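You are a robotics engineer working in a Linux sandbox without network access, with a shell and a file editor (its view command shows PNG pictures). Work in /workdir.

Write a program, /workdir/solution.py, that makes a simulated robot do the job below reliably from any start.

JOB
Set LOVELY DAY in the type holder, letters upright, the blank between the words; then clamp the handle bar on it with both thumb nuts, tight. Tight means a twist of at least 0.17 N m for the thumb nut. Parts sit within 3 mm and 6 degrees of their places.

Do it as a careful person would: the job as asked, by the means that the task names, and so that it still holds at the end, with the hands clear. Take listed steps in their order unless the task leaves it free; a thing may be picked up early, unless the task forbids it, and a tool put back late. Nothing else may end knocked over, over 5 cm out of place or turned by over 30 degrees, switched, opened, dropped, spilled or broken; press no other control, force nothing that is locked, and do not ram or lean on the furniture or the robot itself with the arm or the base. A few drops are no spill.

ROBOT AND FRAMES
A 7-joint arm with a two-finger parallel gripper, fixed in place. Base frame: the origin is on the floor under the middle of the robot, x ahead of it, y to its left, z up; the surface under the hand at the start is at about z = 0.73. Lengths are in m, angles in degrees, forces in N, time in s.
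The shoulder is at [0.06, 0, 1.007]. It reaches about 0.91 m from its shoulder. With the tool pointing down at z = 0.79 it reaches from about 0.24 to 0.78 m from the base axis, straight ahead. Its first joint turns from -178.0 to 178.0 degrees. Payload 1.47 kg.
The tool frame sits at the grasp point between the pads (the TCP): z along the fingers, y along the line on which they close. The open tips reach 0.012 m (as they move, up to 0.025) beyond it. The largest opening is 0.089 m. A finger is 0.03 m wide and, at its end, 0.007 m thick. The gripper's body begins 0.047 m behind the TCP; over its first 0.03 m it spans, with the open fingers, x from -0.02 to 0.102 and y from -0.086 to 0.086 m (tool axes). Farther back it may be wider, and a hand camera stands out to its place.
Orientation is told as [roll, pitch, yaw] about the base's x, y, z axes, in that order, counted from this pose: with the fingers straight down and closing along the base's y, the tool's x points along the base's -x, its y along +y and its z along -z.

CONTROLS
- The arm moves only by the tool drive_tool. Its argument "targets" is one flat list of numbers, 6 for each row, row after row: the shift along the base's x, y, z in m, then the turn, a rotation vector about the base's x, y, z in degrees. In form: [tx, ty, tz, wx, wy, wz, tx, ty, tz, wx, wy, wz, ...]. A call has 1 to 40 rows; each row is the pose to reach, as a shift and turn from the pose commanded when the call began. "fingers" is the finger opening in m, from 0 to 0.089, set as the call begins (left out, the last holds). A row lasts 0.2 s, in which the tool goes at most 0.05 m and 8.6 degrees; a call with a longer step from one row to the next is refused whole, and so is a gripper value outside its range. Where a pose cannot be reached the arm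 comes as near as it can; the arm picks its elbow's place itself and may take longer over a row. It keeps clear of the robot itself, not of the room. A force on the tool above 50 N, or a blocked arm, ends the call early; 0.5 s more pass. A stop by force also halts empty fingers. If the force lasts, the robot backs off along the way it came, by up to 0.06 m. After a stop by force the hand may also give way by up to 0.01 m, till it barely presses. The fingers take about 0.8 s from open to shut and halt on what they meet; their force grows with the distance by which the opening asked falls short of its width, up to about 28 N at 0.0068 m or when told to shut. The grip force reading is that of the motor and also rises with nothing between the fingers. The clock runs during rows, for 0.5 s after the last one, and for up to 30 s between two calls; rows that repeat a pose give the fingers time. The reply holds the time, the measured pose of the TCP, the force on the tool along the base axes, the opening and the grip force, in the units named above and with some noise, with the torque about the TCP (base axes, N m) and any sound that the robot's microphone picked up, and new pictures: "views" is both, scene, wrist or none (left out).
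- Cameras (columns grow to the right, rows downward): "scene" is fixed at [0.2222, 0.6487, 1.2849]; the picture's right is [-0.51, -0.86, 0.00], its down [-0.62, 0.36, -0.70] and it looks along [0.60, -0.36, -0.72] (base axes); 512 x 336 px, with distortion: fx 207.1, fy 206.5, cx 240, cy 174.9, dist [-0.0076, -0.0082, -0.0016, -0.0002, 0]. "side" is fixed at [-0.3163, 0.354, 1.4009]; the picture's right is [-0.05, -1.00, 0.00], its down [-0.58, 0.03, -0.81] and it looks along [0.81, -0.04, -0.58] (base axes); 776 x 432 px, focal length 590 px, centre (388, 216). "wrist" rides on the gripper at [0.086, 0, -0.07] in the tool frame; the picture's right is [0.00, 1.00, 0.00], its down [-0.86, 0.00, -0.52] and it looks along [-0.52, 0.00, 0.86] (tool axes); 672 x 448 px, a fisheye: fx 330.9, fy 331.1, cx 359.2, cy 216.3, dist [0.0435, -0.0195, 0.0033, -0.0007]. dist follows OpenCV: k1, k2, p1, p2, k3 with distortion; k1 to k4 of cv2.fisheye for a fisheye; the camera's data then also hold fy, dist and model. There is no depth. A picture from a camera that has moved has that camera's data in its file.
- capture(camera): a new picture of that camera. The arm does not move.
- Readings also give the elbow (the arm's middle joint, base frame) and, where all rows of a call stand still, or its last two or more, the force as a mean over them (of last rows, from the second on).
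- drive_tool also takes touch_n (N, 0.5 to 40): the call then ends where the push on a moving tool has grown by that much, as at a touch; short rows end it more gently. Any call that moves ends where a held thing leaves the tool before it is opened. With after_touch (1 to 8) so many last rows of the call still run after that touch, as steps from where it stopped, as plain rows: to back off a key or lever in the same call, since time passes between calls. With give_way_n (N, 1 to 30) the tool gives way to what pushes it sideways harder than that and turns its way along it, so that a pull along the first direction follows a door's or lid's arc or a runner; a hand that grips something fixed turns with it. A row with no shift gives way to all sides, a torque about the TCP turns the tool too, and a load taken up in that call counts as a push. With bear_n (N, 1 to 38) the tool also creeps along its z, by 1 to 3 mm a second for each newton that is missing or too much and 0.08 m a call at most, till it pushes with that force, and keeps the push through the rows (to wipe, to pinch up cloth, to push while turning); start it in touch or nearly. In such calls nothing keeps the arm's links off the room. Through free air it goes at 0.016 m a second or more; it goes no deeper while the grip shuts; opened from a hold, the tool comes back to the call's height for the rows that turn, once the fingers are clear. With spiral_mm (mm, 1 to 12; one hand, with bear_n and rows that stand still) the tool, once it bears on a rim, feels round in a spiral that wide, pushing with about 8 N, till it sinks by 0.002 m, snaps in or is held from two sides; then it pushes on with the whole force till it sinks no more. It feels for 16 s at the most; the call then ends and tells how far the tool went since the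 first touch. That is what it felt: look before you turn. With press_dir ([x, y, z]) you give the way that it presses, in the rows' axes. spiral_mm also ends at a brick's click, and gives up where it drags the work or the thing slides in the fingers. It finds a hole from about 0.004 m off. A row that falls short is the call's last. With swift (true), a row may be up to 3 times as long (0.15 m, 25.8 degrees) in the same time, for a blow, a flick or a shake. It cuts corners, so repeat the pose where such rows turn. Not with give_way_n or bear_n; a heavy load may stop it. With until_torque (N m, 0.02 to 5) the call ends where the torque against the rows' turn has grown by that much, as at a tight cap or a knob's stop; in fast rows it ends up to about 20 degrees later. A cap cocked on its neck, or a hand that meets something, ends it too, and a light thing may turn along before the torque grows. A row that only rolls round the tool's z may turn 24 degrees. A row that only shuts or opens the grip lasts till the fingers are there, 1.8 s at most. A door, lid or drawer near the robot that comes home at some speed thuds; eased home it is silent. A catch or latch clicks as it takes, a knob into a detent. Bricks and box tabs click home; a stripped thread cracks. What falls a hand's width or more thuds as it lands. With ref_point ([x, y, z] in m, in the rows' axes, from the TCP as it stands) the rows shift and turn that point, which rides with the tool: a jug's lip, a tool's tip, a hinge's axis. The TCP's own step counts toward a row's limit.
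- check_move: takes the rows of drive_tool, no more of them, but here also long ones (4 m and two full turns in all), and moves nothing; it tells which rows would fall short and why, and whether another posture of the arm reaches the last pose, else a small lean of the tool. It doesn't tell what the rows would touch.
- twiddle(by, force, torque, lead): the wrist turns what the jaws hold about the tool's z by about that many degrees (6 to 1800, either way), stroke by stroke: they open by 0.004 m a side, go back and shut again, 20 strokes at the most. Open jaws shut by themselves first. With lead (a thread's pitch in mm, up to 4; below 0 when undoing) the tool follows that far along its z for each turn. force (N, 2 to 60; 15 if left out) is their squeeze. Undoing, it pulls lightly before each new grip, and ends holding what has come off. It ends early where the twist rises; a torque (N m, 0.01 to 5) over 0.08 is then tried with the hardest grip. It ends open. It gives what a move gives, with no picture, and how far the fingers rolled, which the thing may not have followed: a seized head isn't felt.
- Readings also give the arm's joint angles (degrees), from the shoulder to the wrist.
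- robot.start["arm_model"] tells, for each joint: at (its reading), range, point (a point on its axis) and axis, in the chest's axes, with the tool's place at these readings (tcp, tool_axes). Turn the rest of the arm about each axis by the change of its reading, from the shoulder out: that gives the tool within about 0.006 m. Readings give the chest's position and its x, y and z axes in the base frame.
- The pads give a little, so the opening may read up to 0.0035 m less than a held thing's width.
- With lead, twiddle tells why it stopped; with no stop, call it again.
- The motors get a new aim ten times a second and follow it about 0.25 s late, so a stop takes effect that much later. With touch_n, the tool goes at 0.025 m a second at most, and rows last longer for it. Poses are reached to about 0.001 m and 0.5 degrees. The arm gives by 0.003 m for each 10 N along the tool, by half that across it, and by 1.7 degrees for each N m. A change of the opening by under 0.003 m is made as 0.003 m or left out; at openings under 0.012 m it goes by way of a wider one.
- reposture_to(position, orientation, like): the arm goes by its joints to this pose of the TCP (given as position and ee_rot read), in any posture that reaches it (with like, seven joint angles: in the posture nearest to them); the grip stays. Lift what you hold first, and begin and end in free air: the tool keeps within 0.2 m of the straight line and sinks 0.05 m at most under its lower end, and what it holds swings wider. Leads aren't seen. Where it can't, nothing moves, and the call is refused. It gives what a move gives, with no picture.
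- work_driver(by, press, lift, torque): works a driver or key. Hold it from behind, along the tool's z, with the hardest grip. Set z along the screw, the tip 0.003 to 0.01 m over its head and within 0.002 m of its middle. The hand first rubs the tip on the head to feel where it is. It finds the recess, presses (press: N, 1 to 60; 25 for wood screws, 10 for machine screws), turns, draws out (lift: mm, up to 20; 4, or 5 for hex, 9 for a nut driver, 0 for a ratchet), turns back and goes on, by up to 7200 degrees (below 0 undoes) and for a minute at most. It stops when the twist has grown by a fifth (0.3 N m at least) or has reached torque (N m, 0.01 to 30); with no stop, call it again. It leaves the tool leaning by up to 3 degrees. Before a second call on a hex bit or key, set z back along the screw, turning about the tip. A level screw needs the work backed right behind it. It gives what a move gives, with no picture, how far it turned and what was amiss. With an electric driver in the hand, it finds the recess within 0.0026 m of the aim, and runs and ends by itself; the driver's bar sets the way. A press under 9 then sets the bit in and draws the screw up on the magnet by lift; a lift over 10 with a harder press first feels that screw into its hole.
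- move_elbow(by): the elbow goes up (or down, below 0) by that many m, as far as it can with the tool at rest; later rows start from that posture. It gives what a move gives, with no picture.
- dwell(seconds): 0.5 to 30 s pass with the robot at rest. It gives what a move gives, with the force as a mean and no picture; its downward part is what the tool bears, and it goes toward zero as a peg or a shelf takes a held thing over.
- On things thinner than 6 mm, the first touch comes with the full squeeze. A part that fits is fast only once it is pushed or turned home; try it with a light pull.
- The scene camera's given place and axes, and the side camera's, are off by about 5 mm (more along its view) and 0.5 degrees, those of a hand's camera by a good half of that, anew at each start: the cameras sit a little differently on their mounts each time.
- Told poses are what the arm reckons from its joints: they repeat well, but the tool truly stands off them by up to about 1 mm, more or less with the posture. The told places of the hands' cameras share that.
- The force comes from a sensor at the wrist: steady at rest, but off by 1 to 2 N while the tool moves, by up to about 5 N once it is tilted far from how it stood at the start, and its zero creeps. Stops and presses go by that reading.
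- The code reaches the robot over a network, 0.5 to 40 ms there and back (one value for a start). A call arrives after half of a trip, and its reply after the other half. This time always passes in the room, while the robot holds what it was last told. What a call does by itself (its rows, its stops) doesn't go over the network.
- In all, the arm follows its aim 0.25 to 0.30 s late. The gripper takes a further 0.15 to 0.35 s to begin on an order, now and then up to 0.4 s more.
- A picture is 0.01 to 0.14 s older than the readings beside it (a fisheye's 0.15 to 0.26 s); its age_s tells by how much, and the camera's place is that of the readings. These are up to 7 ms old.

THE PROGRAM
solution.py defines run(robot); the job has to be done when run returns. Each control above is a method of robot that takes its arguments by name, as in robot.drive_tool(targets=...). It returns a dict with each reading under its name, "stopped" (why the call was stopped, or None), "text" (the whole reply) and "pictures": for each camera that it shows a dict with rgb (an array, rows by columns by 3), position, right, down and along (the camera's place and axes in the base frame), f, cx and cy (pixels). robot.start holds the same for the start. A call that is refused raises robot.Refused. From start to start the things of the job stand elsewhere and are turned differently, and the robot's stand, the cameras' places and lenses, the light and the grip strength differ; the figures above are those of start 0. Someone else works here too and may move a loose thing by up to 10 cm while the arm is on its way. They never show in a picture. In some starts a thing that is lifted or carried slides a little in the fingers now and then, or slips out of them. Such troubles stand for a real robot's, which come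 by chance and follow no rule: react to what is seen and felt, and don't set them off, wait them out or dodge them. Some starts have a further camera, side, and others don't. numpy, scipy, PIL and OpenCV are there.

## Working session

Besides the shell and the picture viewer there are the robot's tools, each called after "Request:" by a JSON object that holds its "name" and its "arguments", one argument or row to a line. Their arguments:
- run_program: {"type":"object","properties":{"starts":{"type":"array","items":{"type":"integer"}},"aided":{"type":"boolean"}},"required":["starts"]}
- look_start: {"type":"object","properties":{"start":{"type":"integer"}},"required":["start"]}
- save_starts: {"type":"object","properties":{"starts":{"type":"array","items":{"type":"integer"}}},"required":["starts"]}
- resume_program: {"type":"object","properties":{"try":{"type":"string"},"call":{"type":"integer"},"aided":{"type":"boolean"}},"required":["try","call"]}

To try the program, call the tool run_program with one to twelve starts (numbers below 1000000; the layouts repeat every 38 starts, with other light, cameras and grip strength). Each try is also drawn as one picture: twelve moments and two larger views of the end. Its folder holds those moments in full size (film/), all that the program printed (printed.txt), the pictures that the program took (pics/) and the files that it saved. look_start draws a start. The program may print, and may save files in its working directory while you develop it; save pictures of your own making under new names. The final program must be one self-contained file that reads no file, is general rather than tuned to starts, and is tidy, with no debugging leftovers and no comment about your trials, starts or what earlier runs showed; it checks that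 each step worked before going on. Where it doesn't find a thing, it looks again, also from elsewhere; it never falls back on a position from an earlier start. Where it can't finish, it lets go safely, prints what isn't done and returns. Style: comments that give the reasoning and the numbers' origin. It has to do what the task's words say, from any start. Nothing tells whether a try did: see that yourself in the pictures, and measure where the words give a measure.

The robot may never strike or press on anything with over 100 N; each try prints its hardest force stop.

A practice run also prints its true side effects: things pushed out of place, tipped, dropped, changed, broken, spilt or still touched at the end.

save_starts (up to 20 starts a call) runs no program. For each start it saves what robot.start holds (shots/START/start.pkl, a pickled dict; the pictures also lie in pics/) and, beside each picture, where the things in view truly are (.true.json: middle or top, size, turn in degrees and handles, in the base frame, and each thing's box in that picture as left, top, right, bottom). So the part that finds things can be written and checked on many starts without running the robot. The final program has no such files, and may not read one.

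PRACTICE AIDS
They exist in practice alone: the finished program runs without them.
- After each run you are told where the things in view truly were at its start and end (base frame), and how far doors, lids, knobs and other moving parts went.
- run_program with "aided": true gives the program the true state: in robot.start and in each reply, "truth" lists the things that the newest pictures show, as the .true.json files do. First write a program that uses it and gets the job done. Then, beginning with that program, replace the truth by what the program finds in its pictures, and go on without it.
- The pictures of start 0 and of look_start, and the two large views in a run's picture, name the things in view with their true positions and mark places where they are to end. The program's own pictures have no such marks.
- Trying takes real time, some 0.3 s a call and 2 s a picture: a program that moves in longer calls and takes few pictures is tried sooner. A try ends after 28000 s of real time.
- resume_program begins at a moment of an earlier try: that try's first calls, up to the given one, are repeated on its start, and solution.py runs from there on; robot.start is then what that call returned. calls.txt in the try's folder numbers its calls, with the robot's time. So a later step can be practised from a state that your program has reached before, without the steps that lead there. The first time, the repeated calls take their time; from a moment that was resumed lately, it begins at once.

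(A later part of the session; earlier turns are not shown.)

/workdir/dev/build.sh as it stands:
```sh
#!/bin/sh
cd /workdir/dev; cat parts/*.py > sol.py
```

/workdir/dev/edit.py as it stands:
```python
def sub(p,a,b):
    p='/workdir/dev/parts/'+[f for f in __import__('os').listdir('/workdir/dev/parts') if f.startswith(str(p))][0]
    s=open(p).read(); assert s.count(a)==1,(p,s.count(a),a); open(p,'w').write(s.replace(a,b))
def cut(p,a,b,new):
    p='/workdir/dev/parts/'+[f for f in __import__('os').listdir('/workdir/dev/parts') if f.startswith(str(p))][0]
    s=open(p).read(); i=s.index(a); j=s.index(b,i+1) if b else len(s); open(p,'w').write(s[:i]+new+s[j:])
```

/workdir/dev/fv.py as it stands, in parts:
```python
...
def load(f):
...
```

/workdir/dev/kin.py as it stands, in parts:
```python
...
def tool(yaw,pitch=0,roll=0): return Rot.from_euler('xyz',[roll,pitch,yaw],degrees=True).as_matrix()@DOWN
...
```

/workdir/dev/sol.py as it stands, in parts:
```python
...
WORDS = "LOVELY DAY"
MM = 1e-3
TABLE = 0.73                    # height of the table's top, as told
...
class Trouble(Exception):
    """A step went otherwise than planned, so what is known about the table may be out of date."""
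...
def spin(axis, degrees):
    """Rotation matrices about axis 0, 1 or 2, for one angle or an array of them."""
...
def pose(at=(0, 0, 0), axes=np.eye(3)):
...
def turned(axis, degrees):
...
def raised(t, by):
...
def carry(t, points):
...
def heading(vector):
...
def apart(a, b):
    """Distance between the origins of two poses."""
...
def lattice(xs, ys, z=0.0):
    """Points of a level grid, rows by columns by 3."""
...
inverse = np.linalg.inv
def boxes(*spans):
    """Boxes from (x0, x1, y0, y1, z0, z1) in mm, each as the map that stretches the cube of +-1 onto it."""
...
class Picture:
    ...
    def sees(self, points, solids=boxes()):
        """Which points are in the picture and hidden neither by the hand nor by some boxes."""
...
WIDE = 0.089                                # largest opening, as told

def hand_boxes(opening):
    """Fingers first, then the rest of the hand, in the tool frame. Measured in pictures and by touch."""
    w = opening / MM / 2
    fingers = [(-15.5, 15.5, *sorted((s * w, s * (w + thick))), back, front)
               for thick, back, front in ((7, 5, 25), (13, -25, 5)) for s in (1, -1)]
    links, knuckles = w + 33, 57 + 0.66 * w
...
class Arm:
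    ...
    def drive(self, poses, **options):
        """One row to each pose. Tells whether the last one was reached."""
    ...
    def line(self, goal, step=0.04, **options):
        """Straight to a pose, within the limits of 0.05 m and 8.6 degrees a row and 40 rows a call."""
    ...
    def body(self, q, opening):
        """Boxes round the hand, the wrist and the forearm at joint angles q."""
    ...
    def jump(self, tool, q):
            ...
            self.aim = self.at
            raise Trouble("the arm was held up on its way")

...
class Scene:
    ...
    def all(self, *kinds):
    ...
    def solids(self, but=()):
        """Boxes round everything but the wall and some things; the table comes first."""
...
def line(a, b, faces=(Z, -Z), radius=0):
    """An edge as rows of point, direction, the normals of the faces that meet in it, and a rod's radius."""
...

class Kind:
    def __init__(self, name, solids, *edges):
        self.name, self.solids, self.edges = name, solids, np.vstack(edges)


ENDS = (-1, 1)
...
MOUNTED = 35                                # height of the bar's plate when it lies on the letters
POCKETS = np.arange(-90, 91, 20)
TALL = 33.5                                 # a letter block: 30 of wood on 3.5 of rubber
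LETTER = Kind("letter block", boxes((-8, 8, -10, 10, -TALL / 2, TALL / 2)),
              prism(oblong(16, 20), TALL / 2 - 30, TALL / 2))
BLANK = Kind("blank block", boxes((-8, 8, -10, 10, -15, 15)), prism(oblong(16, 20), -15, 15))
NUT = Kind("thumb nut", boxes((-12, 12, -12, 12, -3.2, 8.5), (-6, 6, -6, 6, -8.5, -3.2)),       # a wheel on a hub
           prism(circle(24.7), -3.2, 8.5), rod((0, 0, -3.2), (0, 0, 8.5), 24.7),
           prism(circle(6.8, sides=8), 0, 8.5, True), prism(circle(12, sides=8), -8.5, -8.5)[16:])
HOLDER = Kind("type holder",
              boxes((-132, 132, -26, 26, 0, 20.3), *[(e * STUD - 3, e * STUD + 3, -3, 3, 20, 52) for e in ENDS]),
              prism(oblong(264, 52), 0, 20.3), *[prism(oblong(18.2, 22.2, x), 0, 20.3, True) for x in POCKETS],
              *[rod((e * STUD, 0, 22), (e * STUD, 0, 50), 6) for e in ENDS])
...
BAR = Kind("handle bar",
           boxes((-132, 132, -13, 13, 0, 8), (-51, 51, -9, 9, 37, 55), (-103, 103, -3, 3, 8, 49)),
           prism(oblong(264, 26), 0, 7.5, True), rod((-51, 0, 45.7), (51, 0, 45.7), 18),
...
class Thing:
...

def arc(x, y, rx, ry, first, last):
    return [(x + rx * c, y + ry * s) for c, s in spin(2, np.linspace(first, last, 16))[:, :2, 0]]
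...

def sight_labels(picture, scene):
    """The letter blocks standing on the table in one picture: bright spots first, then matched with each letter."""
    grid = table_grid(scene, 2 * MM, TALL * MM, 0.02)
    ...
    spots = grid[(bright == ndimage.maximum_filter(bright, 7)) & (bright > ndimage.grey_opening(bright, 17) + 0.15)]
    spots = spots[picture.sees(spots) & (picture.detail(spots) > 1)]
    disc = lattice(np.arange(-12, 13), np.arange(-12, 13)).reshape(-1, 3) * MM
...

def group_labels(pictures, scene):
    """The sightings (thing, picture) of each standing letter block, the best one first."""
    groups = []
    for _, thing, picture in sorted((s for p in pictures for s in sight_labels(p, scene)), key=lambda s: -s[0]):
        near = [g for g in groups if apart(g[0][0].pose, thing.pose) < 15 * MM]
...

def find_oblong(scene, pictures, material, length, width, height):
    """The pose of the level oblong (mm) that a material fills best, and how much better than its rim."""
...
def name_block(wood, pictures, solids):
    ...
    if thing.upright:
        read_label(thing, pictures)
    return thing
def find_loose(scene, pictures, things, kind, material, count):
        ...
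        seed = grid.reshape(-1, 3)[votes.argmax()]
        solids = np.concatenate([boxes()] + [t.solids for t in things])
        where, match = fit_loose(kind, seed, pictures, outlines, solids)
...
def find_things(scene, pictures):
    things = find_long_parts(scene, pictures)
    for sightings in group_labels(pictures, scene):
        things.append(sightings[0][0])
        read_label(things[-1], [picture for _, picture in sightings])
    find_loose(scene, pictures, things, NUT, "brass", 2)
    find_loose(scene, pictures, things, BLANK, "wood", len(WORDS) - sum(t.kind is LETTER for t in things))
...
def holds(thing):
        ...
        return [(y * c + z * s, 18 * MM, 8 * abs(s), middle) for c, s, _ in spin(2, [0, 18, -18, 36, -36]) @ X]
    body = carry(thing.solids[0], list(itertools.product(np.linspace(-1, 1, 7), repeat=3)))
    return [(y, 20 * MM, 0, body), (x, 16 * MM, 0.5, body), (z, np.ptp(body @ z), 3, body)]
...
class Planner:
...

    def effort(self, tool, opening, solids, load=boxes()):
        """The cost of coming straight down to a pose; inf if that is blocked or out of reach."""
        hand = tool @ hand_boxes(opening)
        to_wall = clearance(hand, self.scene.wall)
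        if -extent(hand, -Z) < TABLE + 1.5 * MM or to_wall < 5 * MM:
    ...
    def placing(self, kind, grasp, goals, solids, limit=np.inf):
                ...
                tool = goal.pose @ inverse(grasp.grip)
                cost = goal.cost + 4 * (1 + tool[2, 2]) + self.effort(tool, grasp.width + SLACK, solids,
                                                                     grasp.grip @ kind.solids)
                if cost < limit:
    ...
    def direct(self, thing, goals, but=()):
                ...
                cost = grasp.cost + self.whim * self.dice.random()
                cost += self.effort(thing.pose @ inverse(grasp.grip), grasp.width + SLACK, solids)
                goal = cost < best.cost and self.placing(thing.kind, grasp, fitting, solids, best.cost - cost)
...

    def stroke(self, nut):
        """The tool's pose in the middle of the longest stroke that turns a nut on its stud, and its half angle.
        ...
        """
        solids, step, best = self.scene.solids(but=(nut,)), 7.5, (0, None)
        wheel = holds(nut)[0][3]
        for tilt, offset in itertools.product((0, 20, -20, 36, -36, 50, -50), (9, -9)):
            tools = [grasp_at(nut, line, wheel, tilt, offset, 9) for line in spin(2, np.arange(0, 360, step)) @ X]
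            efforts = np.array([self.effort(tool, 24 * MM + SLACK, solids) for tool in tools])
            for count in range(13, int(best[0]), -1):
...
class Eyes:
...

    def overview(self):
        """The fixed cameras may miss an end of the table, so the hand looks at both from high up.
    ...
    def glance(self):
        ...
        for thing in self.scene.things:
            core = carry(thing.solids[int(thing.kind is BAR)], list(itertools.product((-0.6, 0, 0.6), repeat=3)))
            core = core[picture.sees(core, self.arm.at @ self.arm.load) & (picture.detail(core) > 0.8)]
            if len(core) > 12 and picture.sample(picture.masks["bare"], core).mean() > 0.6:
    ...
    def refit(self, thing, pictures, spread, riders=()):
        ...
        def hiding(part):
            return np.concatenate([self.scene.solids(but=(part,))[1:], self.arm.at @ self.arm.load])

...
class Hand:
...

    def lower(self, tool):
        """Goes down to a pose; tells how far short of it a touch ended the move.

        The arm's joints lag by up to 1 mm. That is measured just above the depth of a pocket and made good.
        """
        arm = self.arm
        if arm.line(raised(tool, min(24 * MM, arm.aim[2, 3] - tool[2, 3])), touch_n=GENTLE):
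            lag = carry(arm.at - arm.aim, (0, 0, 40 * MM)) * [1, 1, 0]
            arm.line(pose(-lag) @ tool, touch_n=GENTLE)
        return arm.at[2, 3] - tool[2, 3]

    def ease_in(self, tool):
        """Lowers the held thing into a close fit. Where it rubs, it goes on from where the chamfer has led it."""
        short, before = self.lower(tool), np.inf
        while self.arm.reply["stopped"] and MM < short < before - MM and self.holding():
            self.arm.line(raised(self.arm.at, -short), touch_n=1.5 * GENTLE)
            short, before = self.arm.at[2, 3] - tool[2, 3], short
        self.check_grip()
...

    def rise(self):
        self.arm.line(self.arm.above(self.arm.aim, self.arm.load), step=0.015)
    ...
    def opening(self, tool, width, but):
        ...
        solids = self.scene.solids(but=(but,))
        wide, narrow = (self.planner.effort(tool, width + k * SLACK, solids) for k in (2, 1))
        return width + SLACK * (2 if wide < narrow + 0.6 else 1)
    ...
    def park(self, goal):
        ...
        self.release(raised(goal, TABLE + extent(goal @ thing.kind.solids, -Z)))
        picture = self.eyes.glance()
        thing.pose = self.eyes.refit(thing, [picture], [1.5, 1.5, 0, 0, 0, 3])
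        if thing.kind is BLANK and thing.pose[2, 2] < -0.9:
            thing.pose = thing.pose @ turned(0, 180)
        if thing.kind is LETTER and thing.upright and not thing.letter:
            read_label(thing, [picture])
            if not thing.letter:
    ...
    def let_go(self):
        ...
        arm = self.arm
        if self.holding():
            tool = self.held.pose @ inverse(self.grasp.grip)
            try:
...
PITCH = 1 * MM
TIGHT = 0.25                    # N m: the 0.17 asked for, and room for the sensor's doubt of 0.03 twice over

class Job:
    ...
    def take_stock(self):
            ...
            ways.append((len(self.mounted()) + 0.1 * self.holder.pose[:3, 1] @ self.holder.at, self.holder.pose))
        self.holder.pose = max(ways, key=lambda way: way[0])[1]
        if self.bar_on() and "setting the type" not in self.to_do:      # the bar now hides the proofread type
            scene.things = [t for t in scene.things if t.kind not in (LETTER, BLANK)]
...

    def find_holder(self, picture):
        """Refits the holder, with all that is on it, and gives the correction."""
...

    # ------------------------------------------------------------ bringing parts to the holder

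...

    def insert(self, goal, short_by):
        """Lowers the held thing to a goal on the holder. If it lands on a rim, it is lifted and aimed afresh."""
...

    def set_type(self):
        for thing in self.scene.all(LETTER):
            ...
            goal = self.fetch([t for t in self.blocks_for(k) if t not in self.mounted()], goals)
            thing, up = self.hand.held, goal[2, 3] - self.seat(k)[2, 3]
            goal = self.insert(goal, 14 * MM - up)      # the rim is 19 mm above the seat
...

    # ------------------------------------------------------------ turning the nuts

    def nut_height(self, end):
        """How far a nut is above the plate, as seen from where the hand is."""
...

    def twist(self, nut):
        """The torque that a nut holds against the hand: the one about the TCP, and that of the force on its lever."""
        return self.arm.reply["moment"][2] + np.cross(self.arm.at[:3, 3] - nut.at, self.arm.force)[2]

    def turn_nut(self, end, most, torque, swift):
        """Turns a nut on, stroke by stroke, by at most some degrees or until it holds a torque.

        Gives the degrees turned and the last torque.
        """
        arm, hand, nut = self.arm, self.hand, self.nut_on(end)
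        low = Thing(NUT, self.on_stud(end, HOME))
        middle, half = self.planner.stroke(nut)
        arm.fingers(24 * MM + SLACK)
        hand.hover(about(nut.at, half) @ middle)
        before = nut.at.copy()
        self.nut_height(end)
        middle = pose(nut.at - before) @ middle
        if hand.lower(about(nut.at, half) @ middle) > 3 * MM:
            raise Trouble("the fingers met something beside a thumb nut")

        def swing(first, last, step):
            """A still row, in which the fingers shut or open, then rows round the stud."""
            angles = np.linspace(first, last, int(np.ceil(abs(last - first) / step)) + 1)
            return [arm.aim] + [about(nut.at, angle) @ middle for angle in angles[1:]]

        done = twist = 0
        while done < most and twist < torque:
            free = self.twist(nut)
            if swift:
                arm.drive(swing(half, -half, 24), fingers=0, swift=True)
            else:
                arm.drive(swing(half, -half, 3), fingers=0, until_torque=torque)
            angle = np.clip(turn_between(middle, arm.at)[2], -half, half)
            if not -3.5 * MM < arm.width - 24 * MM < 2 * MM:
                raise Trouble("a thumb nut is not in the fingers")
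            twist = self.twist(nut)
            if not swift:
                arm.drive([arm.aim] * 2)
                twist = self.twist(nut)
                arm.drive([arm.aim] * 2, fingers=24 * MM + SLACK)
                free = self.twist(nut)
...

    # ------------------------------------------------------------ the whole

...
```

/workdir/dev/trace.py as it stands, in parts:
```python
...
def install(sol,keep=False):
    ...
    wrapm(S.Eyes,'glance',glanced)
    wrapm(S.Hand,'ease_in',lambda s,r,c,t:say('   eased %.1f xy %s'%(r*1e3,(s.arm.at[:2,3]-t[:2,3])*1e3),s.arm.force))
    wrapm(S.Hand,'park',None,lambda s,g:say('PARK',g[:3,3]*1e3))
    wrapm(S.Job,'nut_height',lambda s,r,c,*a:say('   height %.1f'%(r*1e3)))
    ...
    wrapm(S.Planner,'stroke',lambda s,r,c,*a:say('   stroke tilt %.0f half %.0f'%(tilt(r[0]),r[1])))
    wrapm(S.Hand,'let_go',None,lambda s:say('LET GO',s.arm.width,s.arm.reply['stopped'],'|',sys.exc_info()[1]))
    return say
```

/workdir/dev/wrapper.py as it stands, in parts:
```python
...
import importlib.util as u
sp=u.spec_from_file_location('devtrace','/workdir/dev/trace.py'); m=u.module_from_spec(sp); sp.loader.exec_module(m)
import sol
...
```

```bash
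cd /workdir/dev; python - <<'EOF'
from edit import *
# swept fingers
sub(30,'''def hand_boxes(opening):
    """Fingers first, then the rest of the hand, in the tool frame. Measured in pictures and by touch."""
    w = opening / MM / 2
    fingers = [(-15.5, 15.5, *sorted((s * w, s * (w + thick))), back, front)
''','''def hand_boxes(opening, shut=None):
    """Boxes round the hand in the tool frame, measured in pictures and by touch.

    With shut, they take in the room that the fingers sweep on their way to that width.
    """
    w, inner = opening / MM / 2, (shut or opening) / MM / 2
    fingers = [(-15.5, 15.5, *sorted((s * inner, s * (w + thick))), back, front)
''')
sub(30,'''            raise Trouble("the arm was held up on its way")''','''            raise Trouble((self.reply["stopped"] or "the arm was held up on its way").split(";")[0])''')
sub(65,'''    def effort(self, tool, opening, solids, load=boxes()):
        """The cost of coming straight down to a pose; inf if that is blocked or out of reach."""
        hand = tool @ hand_boxes(opening)
''','''    def effort(self, tool, width, solids, load=boxes(), slack=SLACK):
        """The cost of coming straight down to a pose and of gripping there; inf if blocked or out of reach."""
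        opening = width + slack
        hand = tool @ hand_boxes(opening, width)
''')
sub(65,'''self.effort(tool, grasp.width + SLACK, solids,
                                                                     grasp.grip @ kind.solids)''','''self.effort(tool, grasp.width, solids, grasp.grip @ kind.solids)''')
sub(65,'inverse(grasp.grip), grasp.width + SLACK, solids)','inverse(grasp.grip), grasp.width, solids)')
sub(70,'self.planner.effort(tool, width + k * SLACK, solids)','self.planner.effort(tool, width, solids, slack=k * SLACK)')
sub(65,'''    def stroke(self, nut):''','''    def stroke(self, nut, home):''')
sub(65,'''        solids, step, best = self.scene.solids(but=(nut,)), 7.5, (0, None)
        wheel = holds(nut)[0][3]''','''        solids, step, best = self.scene.solids(but=(nut,)), 7.5, (0, None)
        nut = Thing(NUT, home)                              # there is least room at the end of the thread
        wheel = holds(nut)[0][3]''')
sub(65,'tilt, offset, 9) for','tilt, offset, 10) for')
sub(65,'self.effort(tool, 24 * MM + SLACK, solids)','self.effort(tool, 24 * MM, solids)')
# opaque bodies
sub(50,'boxes((-132, 132, -13, 13, 0, 8), (-51, 51, -9, 9, 37, 55), (-103','boxes((-51, 51, -9, 9, 37, 55), (-132, 132, -13, 13, 0, 8), (-103')
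sub(50,'''class Kind:
''','''class Kind:
    """The first of the solids is the body. The others hide little: they are thin or, like the bar's plate, clear."""

''')
sub(50,'''def arc(''','''def bodies(things):
    return np.reshape([thing.solids[0] for thing in things], (-1, 4, 4))


def arc(''')
sub(60,'solids = np.concatenate([boxes()] + [t.solids for t in things])','solids = bodies(things)')
sub(70,'thing.solids[int(thing.kind is BAR)]','thing.solids[0]')
sub(70,'picture.sees(core, self.arm.at @ self.arm.load)','picture.sees(core, self.arm.at @ self.arm.load[:1])')
sub(70,'np.concatenate([self.scene.solids(but=(part,))[1:], self.arm.at @ self.arm.load])','np.concatenate([bodies([t for t in self.scene.things if t is not part]), self.arm.at @ self.arm.load[:1]])')
# labels in pockets, and their height
sub(60,'''def sight_labels(picture, scene):
    """The letter blocks standing on the table in one picture: bright spots first, then matched with each letter."""''','''def sight_labels(picture, scene, holders):
    """The standing letter blocks in one picture: bright spots and the holder's pockets, matched with each letter."""''')
sub(60,'''    spots = spots[picture.sees''','''    spots = np.vstack([spots] + [carry(t.pose, lattice(POCKETS, [0], TALL)[0] * MM) for t in holders])
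    spots = spots[picture.sees''')
sub(60,'def group_labels(pictures, scene):','def group_labels(pictures, scene, holders=()):')
sub(60,'''    for _, thing, picture in sorted((s for p in pictures for s in sight_labels(p, scene)), key=lambda s: -s[0]):''','''    sightings = [s for picture in pictures for s in sight_labels(picture, scene, holders)]
    for _, thing, picture in sorted(sightings, key=lambda s: -s[0]):''')
sub(60,'''def find_oblong(''','''def settle_height(thing, picture, pictures):
    """Moves a sighted letter along its line of sight, if other pictures show that it stands on something."""
    ray = thing.at + TALL / 2 * MM * Z - picture.eye[:3, 3]
    poses = np.array([pose(ray / ray[2] * up * MM) @ thing.pose for up in range(36)])
    scores = matcher(thing, [p for p in pictures if label_shows(thing.pose, p)])(poses)
    if scores.max() > scores[:3].max() + 0.1:
        thing.pose = poses[scores.argmax()]


def find_oblong(''')
cut(60,'    for sightings in group_labels(pictures, scene):\n        things.append','    find_loose(scene, pictures, things, NUT','''    for (thing, picture), *_ in group_labels(pictures, scene, [t for t in things if t.kind is HOLDER]):
        settle_height(thing, picture, pictures)
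        if all(apart(thing.pose, t.pose) > 12 * MM for t in things if t.kind is LETTER):
            read_label(thing, pictures, bodies(things))
            things.append(thing)
''')
# hand
cut(70,'    def lower(self','    def rise(self','''    def lower(self, tool):
        """Goes down to a pose; tells how far short of it a touch ended the move."""
        self.arm.line(tool, touch_n=GENTLE)
        self.check_grip()
        return self.arm.at[2, 3] - tool[2, 3]

    def ease_in(self, tool):
        """Lowers the held thing into a close fit. Where it lands on the rim, the hand feels round for the hole."""
        arm = self.arm
        if self.lower(raised(tool, -MM)) > 2.5 * MM:
            arm.drive([arm.aim] * 2, bear_n=2 * GENTLE, spiral_mm=4, press_dir=[0, 0, -1])
            arm.aim = arm.at
            self.check_grip()
            arm.line(raised(arm.at, max(MM, tool[2, 3] - arm.at[2, 3])))
        return arm.at[2, 3] - tool[2, 3]

''')
cut(70,'        picture = self.eyes.glance()\n        thing.pose = self.eyes.refit(thing, [picture], [1.5, 1.5, 0, 0, 0, 3])','        if thing.kind is BLANK and','''        pictures = self.eyes.close_up(thing.at)
        thing.pose = self.eyes.refit(thing, pictures, [2, 2, 0, 0, 0, 3])
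''')
sub(70,'read_label(thing, [picture])','read_label(thing, pictures)')
sub(70,'''    def overview(self):''','''    def close_up(self, target):
        """Two near pictures of a point, from either side along the table."""
        self.arm.fingers(WIDE)
        pictures = [self.look(target, heading(self.scene.table[:3, 0]) + facing, 15, 0.21) for facing in (0, 180)]
        return [picture for picture in pictures if picture]

    def overview(self):''')
sub(70,'''            if self.holding():
                self.lower(tool)''','''            if self.holding():
                arm.line(tool, touch_n=GENTLE)''')
# job
cut(80,'    def find_holder(self','    # ------------------------------------------------------------ bringing','''    def find_holder(self, pictures, yaw_doubt=0):
        """Refits the holder, with all that is on it, and gives the correction."""
        change = self.eyes.refit(self.holder, pictures, [0.8, 0.8, 0, 0, 0, yaw_doubt], self.mounted())
        change = change @ inverse(self.holder.pose)
        for thing in self.mounted() + [self.holder]:
            thing.pose = change @ thing.pose
        return change

''')
cut(80,'    def insert(self','    def set_type(self','''    def insert(self, goal, up=0):
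        """Brings the held thing to its place on the holder, lets go of it that much higher, and sees that it is in.

        A rim stops a block or the bar 15 mm or more too high; a slide in the fingers can't make up 10 mm.
        """
        hand, thing = self.hand, self.hand.held
        hand.hover(hand.tool_for(raised(goal, up)))
        goal = self.find_holder([self.eyes.glance()]) @ goal
        if hand.ease_in(hand.tool_for(raised(goal, up))) > max(10 * MM - up, 2 * MM):
            raise Trouble(f"the {thing.kind.name} does not go into its place")
        hand.release(goal)
        self.confirm(thing, [self.eyes.glance()])

    def confirm(self, thing, pictures):
        """The thing is to be seen where it belongs. Seen aslant, one that is stuck too high seems shifted."""
        if apart(self.eyes.refit(thing, pictures, [0.7, 0.7, 0, 0, 0, 0]), thing.pose) > 3 * MM:
            raise Trouble(f"the {thing.kind.name} has not settled in its place")

''')
cut(80,'            thing, up = self.hand.held','    # ------------------------------------------------------------ turning','''            up = goal[2, 3] - self.seat(k)[2, 3]
            self.insert(raised(goal, -up), up)

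    def proofread(self):
        """Looks over the whole line before the bar covers it. Its length also gives the holder's exact heading."""
        pictures = self.eyes.close_up(self.holder.at + TALL * MM * Z)
        self.find_holder(pictures, yaw_doubt=0.3)
        for k in range(len(WORDS)):
            self.confirm(self.block_in(k), pictures)

    def mount_bar(self):
        goals = [Goal(0, raised(self.holder.pose, MOUNTED * MM) @ turned(2, turn)) for turn in (0, 180)]
        self.insert(self.fetch(self.scene.all(BAR), goals))

    def start_nut(self, end):
        goals = [Goal(0, self.on_stud(end, ENGAGED) @ turned(2, turn)) for turn in range(0, 360, 20)]
        self.insert(self.fetch([t for t in self.scene.all(NUT) if t not in self.mounted()], goals))

''')
cut(80,'    def nut_height(self','    # ------------------------------------------------------------ the whole','''    def twist(self, nut):
        """The torque that a nut holds against the hand: the one about the TCP, and that of the force on its lever."""
        return self.arm.reply["moment"][2] + np.cross(self.arm.at[:3, 3] - nut.at, self.arm.force)[2]

    def turn_nut(self, end, most, torque, step):
        """Turns a nut on, stroke by stroke, by at most some degrees or until it holds a torque; gives the highest.

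        The torque is read after each step of so many degrees.
        """
        arm, hand, nut = self.arm, self.hand, self.nut_on(end)
        home = self.on_stud(end, HOME)
        middle, half = self.planner.stroke(nut, home)
        middle = pose(-home[:3, 3]) @ middle

        def round_stud(first, last, row=24):
            """The tool's poses from one angle of the stroke to another. A still row lets the fingers shut or open."""
            angles = np.linspace(first, last, int(np.ceil(abs(last - first) / row)) + 1)
            return [arm.aim] + [pose(nut.at, spin(2, angle)) @ middle for angle in angles[1:]]

        start = round_stud(0, half)[-1]
        arm.fingers(24 * MM + SLACK)
        hand.hover(start)
        nut.pose = self.eyes.refit(nut, [self.eyes.glance()], [1, 1, 0, 0, 0, 0])
        if hand.lower(round_stud(0, half)[-1]) > 3 * MM:
            raise Trouble("the fingers met something beside a thumb nut")
        highest = 0
        for _ in range(int(most / 2 / half)):
            free, angle = self.twist(nut), half
            while angle > -half and highest < torque:
                last, angle = angle, max(angle - step, -half)
                arm.drive(round_stud(last, angle)[last < half:], fingers=0, swift=True)
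                if not -3.5 * MM < arm.width - 24 * MM < 2.5 * MM:
                    raise Trouble("a thumb nut is not in the fingers")
                highest = max(highest, self.twist(nut) - free)
            # The hand follows the nut down, and centres on it: sideways, the arm gives by 0.15 mm a newton.
            sunk = min(PITCH * (half - angle) / 360, nut.at[2] - home[2, 3])
            nut.pose = pose([*arm.force[:2] * 0.08 * MM, -sunk]) @ nut.pose
            if not arm.drive(round_stud(angle, half), fingers=24 * MM + SLACK, swift=True):
                raise Trouble("the hand was held up beside a thumb nut")
            if highest >= torque:
                break
        hand.rise()
        return highest

    def tighten(self):
        """A nut that is tightened alone levers the bar up at the other end. So both are spun down to 1 mm over
        the plate, one is made snug, and then they are tightened in turn, the last time to check."""
        for end in ENDS:
            gap = self.nut_on(end).at[2] - TABLE - HOME * MM
            if gap > 1.5 * MM:
                self.turn_nut(end, (gap - MM) / PITCH * 360, SNUG, step=90)
        for end, torque in ((1, SNUG), (-1, TIGHT), (1, TIGHT), (-1, TIGHT)):
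            if self.turn_nut(end, 1200, torque, step=7.5) < torque:
                raise Trouble("a thumb nut does not get tight")

''')
sub(80,'TIGHT = 0.25 ','SNUG = 0.1                      # N m: clearly more than the 0.03 of a nut that runs free\nTIGHT = 0.25 ')
sub(80,'''        self.holder.pose = max(ways, key=lambda way: way[0])[1]
''','''        self.holder.pose = max(ways, key=lambda way: way[0])[1]
''')
EOF
sh build.sh; python - <<'EOF'
s=open('/workdir/dev/trace.py').read()
s=s.replace("    wrapm(S.Hand,'let_go'","""    def noted(s,r,c,reply):
        for l in reply.get('text','').split('\\n'):
            if l.startswith('sound') or 'microph' in l or 'heard' in l: 
                if 'J' in G: say('   SOUND',l[:80])
    wrapm(S.Arm,'note',noted)
    wrapm(S.Hand,'let_go'""")
s=s.replace("s.arm.force))\n    wrapm(S.Hand,'park'","s.arm.force,'grip',s.arm.reply['grip_force']))\n    wrapm(S.Hand,'park'")
open('/workdir/dev/trace.py','w').write(s)
EOF
cat p13.py | head -40; cp wrapper.py ../solution.py
```

```text
from p2 import *
import multiprocessing as mp
np.set_printoptions(precision=1,suppress=True,linewidth=200)
def compare(things,T):
    out=''; T=list(T); worst=0
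    for th in things:
        c=[t for t in T if t['name']==th.kind.name]
        if not c:
            if th.kind not in (REST,NUT_BLOCK): out+=' EXTRA %s %s'%(th.kind.name,th.at*1e3)
            continue
        t=min(c,key=lambda t:np.hypot(*(th.at[:2]-t['centre'][:2]))); e=(th.at-t['centre'])*1e3
        tilt=np.degrees(np.arccos(np.clip(th.pose[2,2],-1,1)))
        if th.kind not in (LETTER,BLANK,NUT): e[2]=0
        worst=max(worst,abs(e).max())
        if abs(e).max()>2.5 or abs(tilt-t['tilt'])>4 or t['tilt']: out+=' [%s %s tilt %.0f/%d]'%(th.kind.name,e,tilt,t['tilt'])
        T.remove(t)
    for t in T: out+=' MISSED %s %s'%(t['name'],t['centre'])
    return '%s worst %.1f'%(''.join(sorted(t.letter or '?' for t in things if t.kind is LETTER)),worst)+out
def one(s):
    d,sc,P=prep(s); t0=time.time()
    for k in range(2):
        A=calibrate(group_labels(P,sc))
        for p in P: p.eye=p.told@A
    g=table_grid(sc,.002,0,.06); sc.set_table(*table_round(g[largest_patch(vote(P,masks_of(P,'table'),g)>.5)]),.013)
    things=find_things(sc,P)
    pickle.dump((A,sc.table,sc.half,[(t.kind.name,t.pose,t.letter) for t in things]),open('cache/all%d.pkl'%s,'wb'))
    return '%d %.0fs n=%d '%(s,time.time()-t0,len(things))+compare(things,truth(s))
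if __name__=='__main__':
    with mp.Pool(2) as p:
        for r in p.imap(one,[int(a) for a in sys.argv[1:]] or sorted(FILES)): print(r,flush=True)
```

```bash
cd /workdir; ls; ls dev; wc -l dev/parts/*.py; cat solution.py
```

```text
dev
lay.py
pics
runs
shots
solution.py
start0
__pycache__
build.sh
c20.pkl
cache
data.py
edit.py
ex.py
fv.py
geo.py
kin.py
lab.py
mont.py
nut.py
p1.py
p10.py
p11.py
p12.py
p13.py
p2.py
p3.py
p4.py
p5.py
p6.py
p7.py
p8.py
p9.py
parts
q1.py
sol.py
t1.py
t10.py
t11.py
t2.py
t3.py
t4.py
t5.py
t6.py
t7.py
t8.py
t9.py
trace.py
walls.json
wrapper.py
xp.py
  123 dev/parts/10_geometry.py
   80 dev/parts/20_picture.py
  195 dev/parts/30_arm.py
   58 dev/parts/40_table.py
  141 dev/parts/50_parts.py
   70 dev/parts/55_fit.py
  217 dev/parts/60_survey.py
  191 dev/parts/65_plan.py
  230 dev/parts/70_job.py
  235 dev/parts/80_job.py
 1540 total
import sys; sys.path.insert(0,'/workdir/dev')
import importlib.util as u
sp=u.spec_from_file_location('devtrace','/workdir/dev/trace.py'); m=u.module_from_spec(sp); sp.loader.exec_module(m)
import sol
m.install(sol,keep=True)
sol.MISHAPS=3
run=sol.run
```

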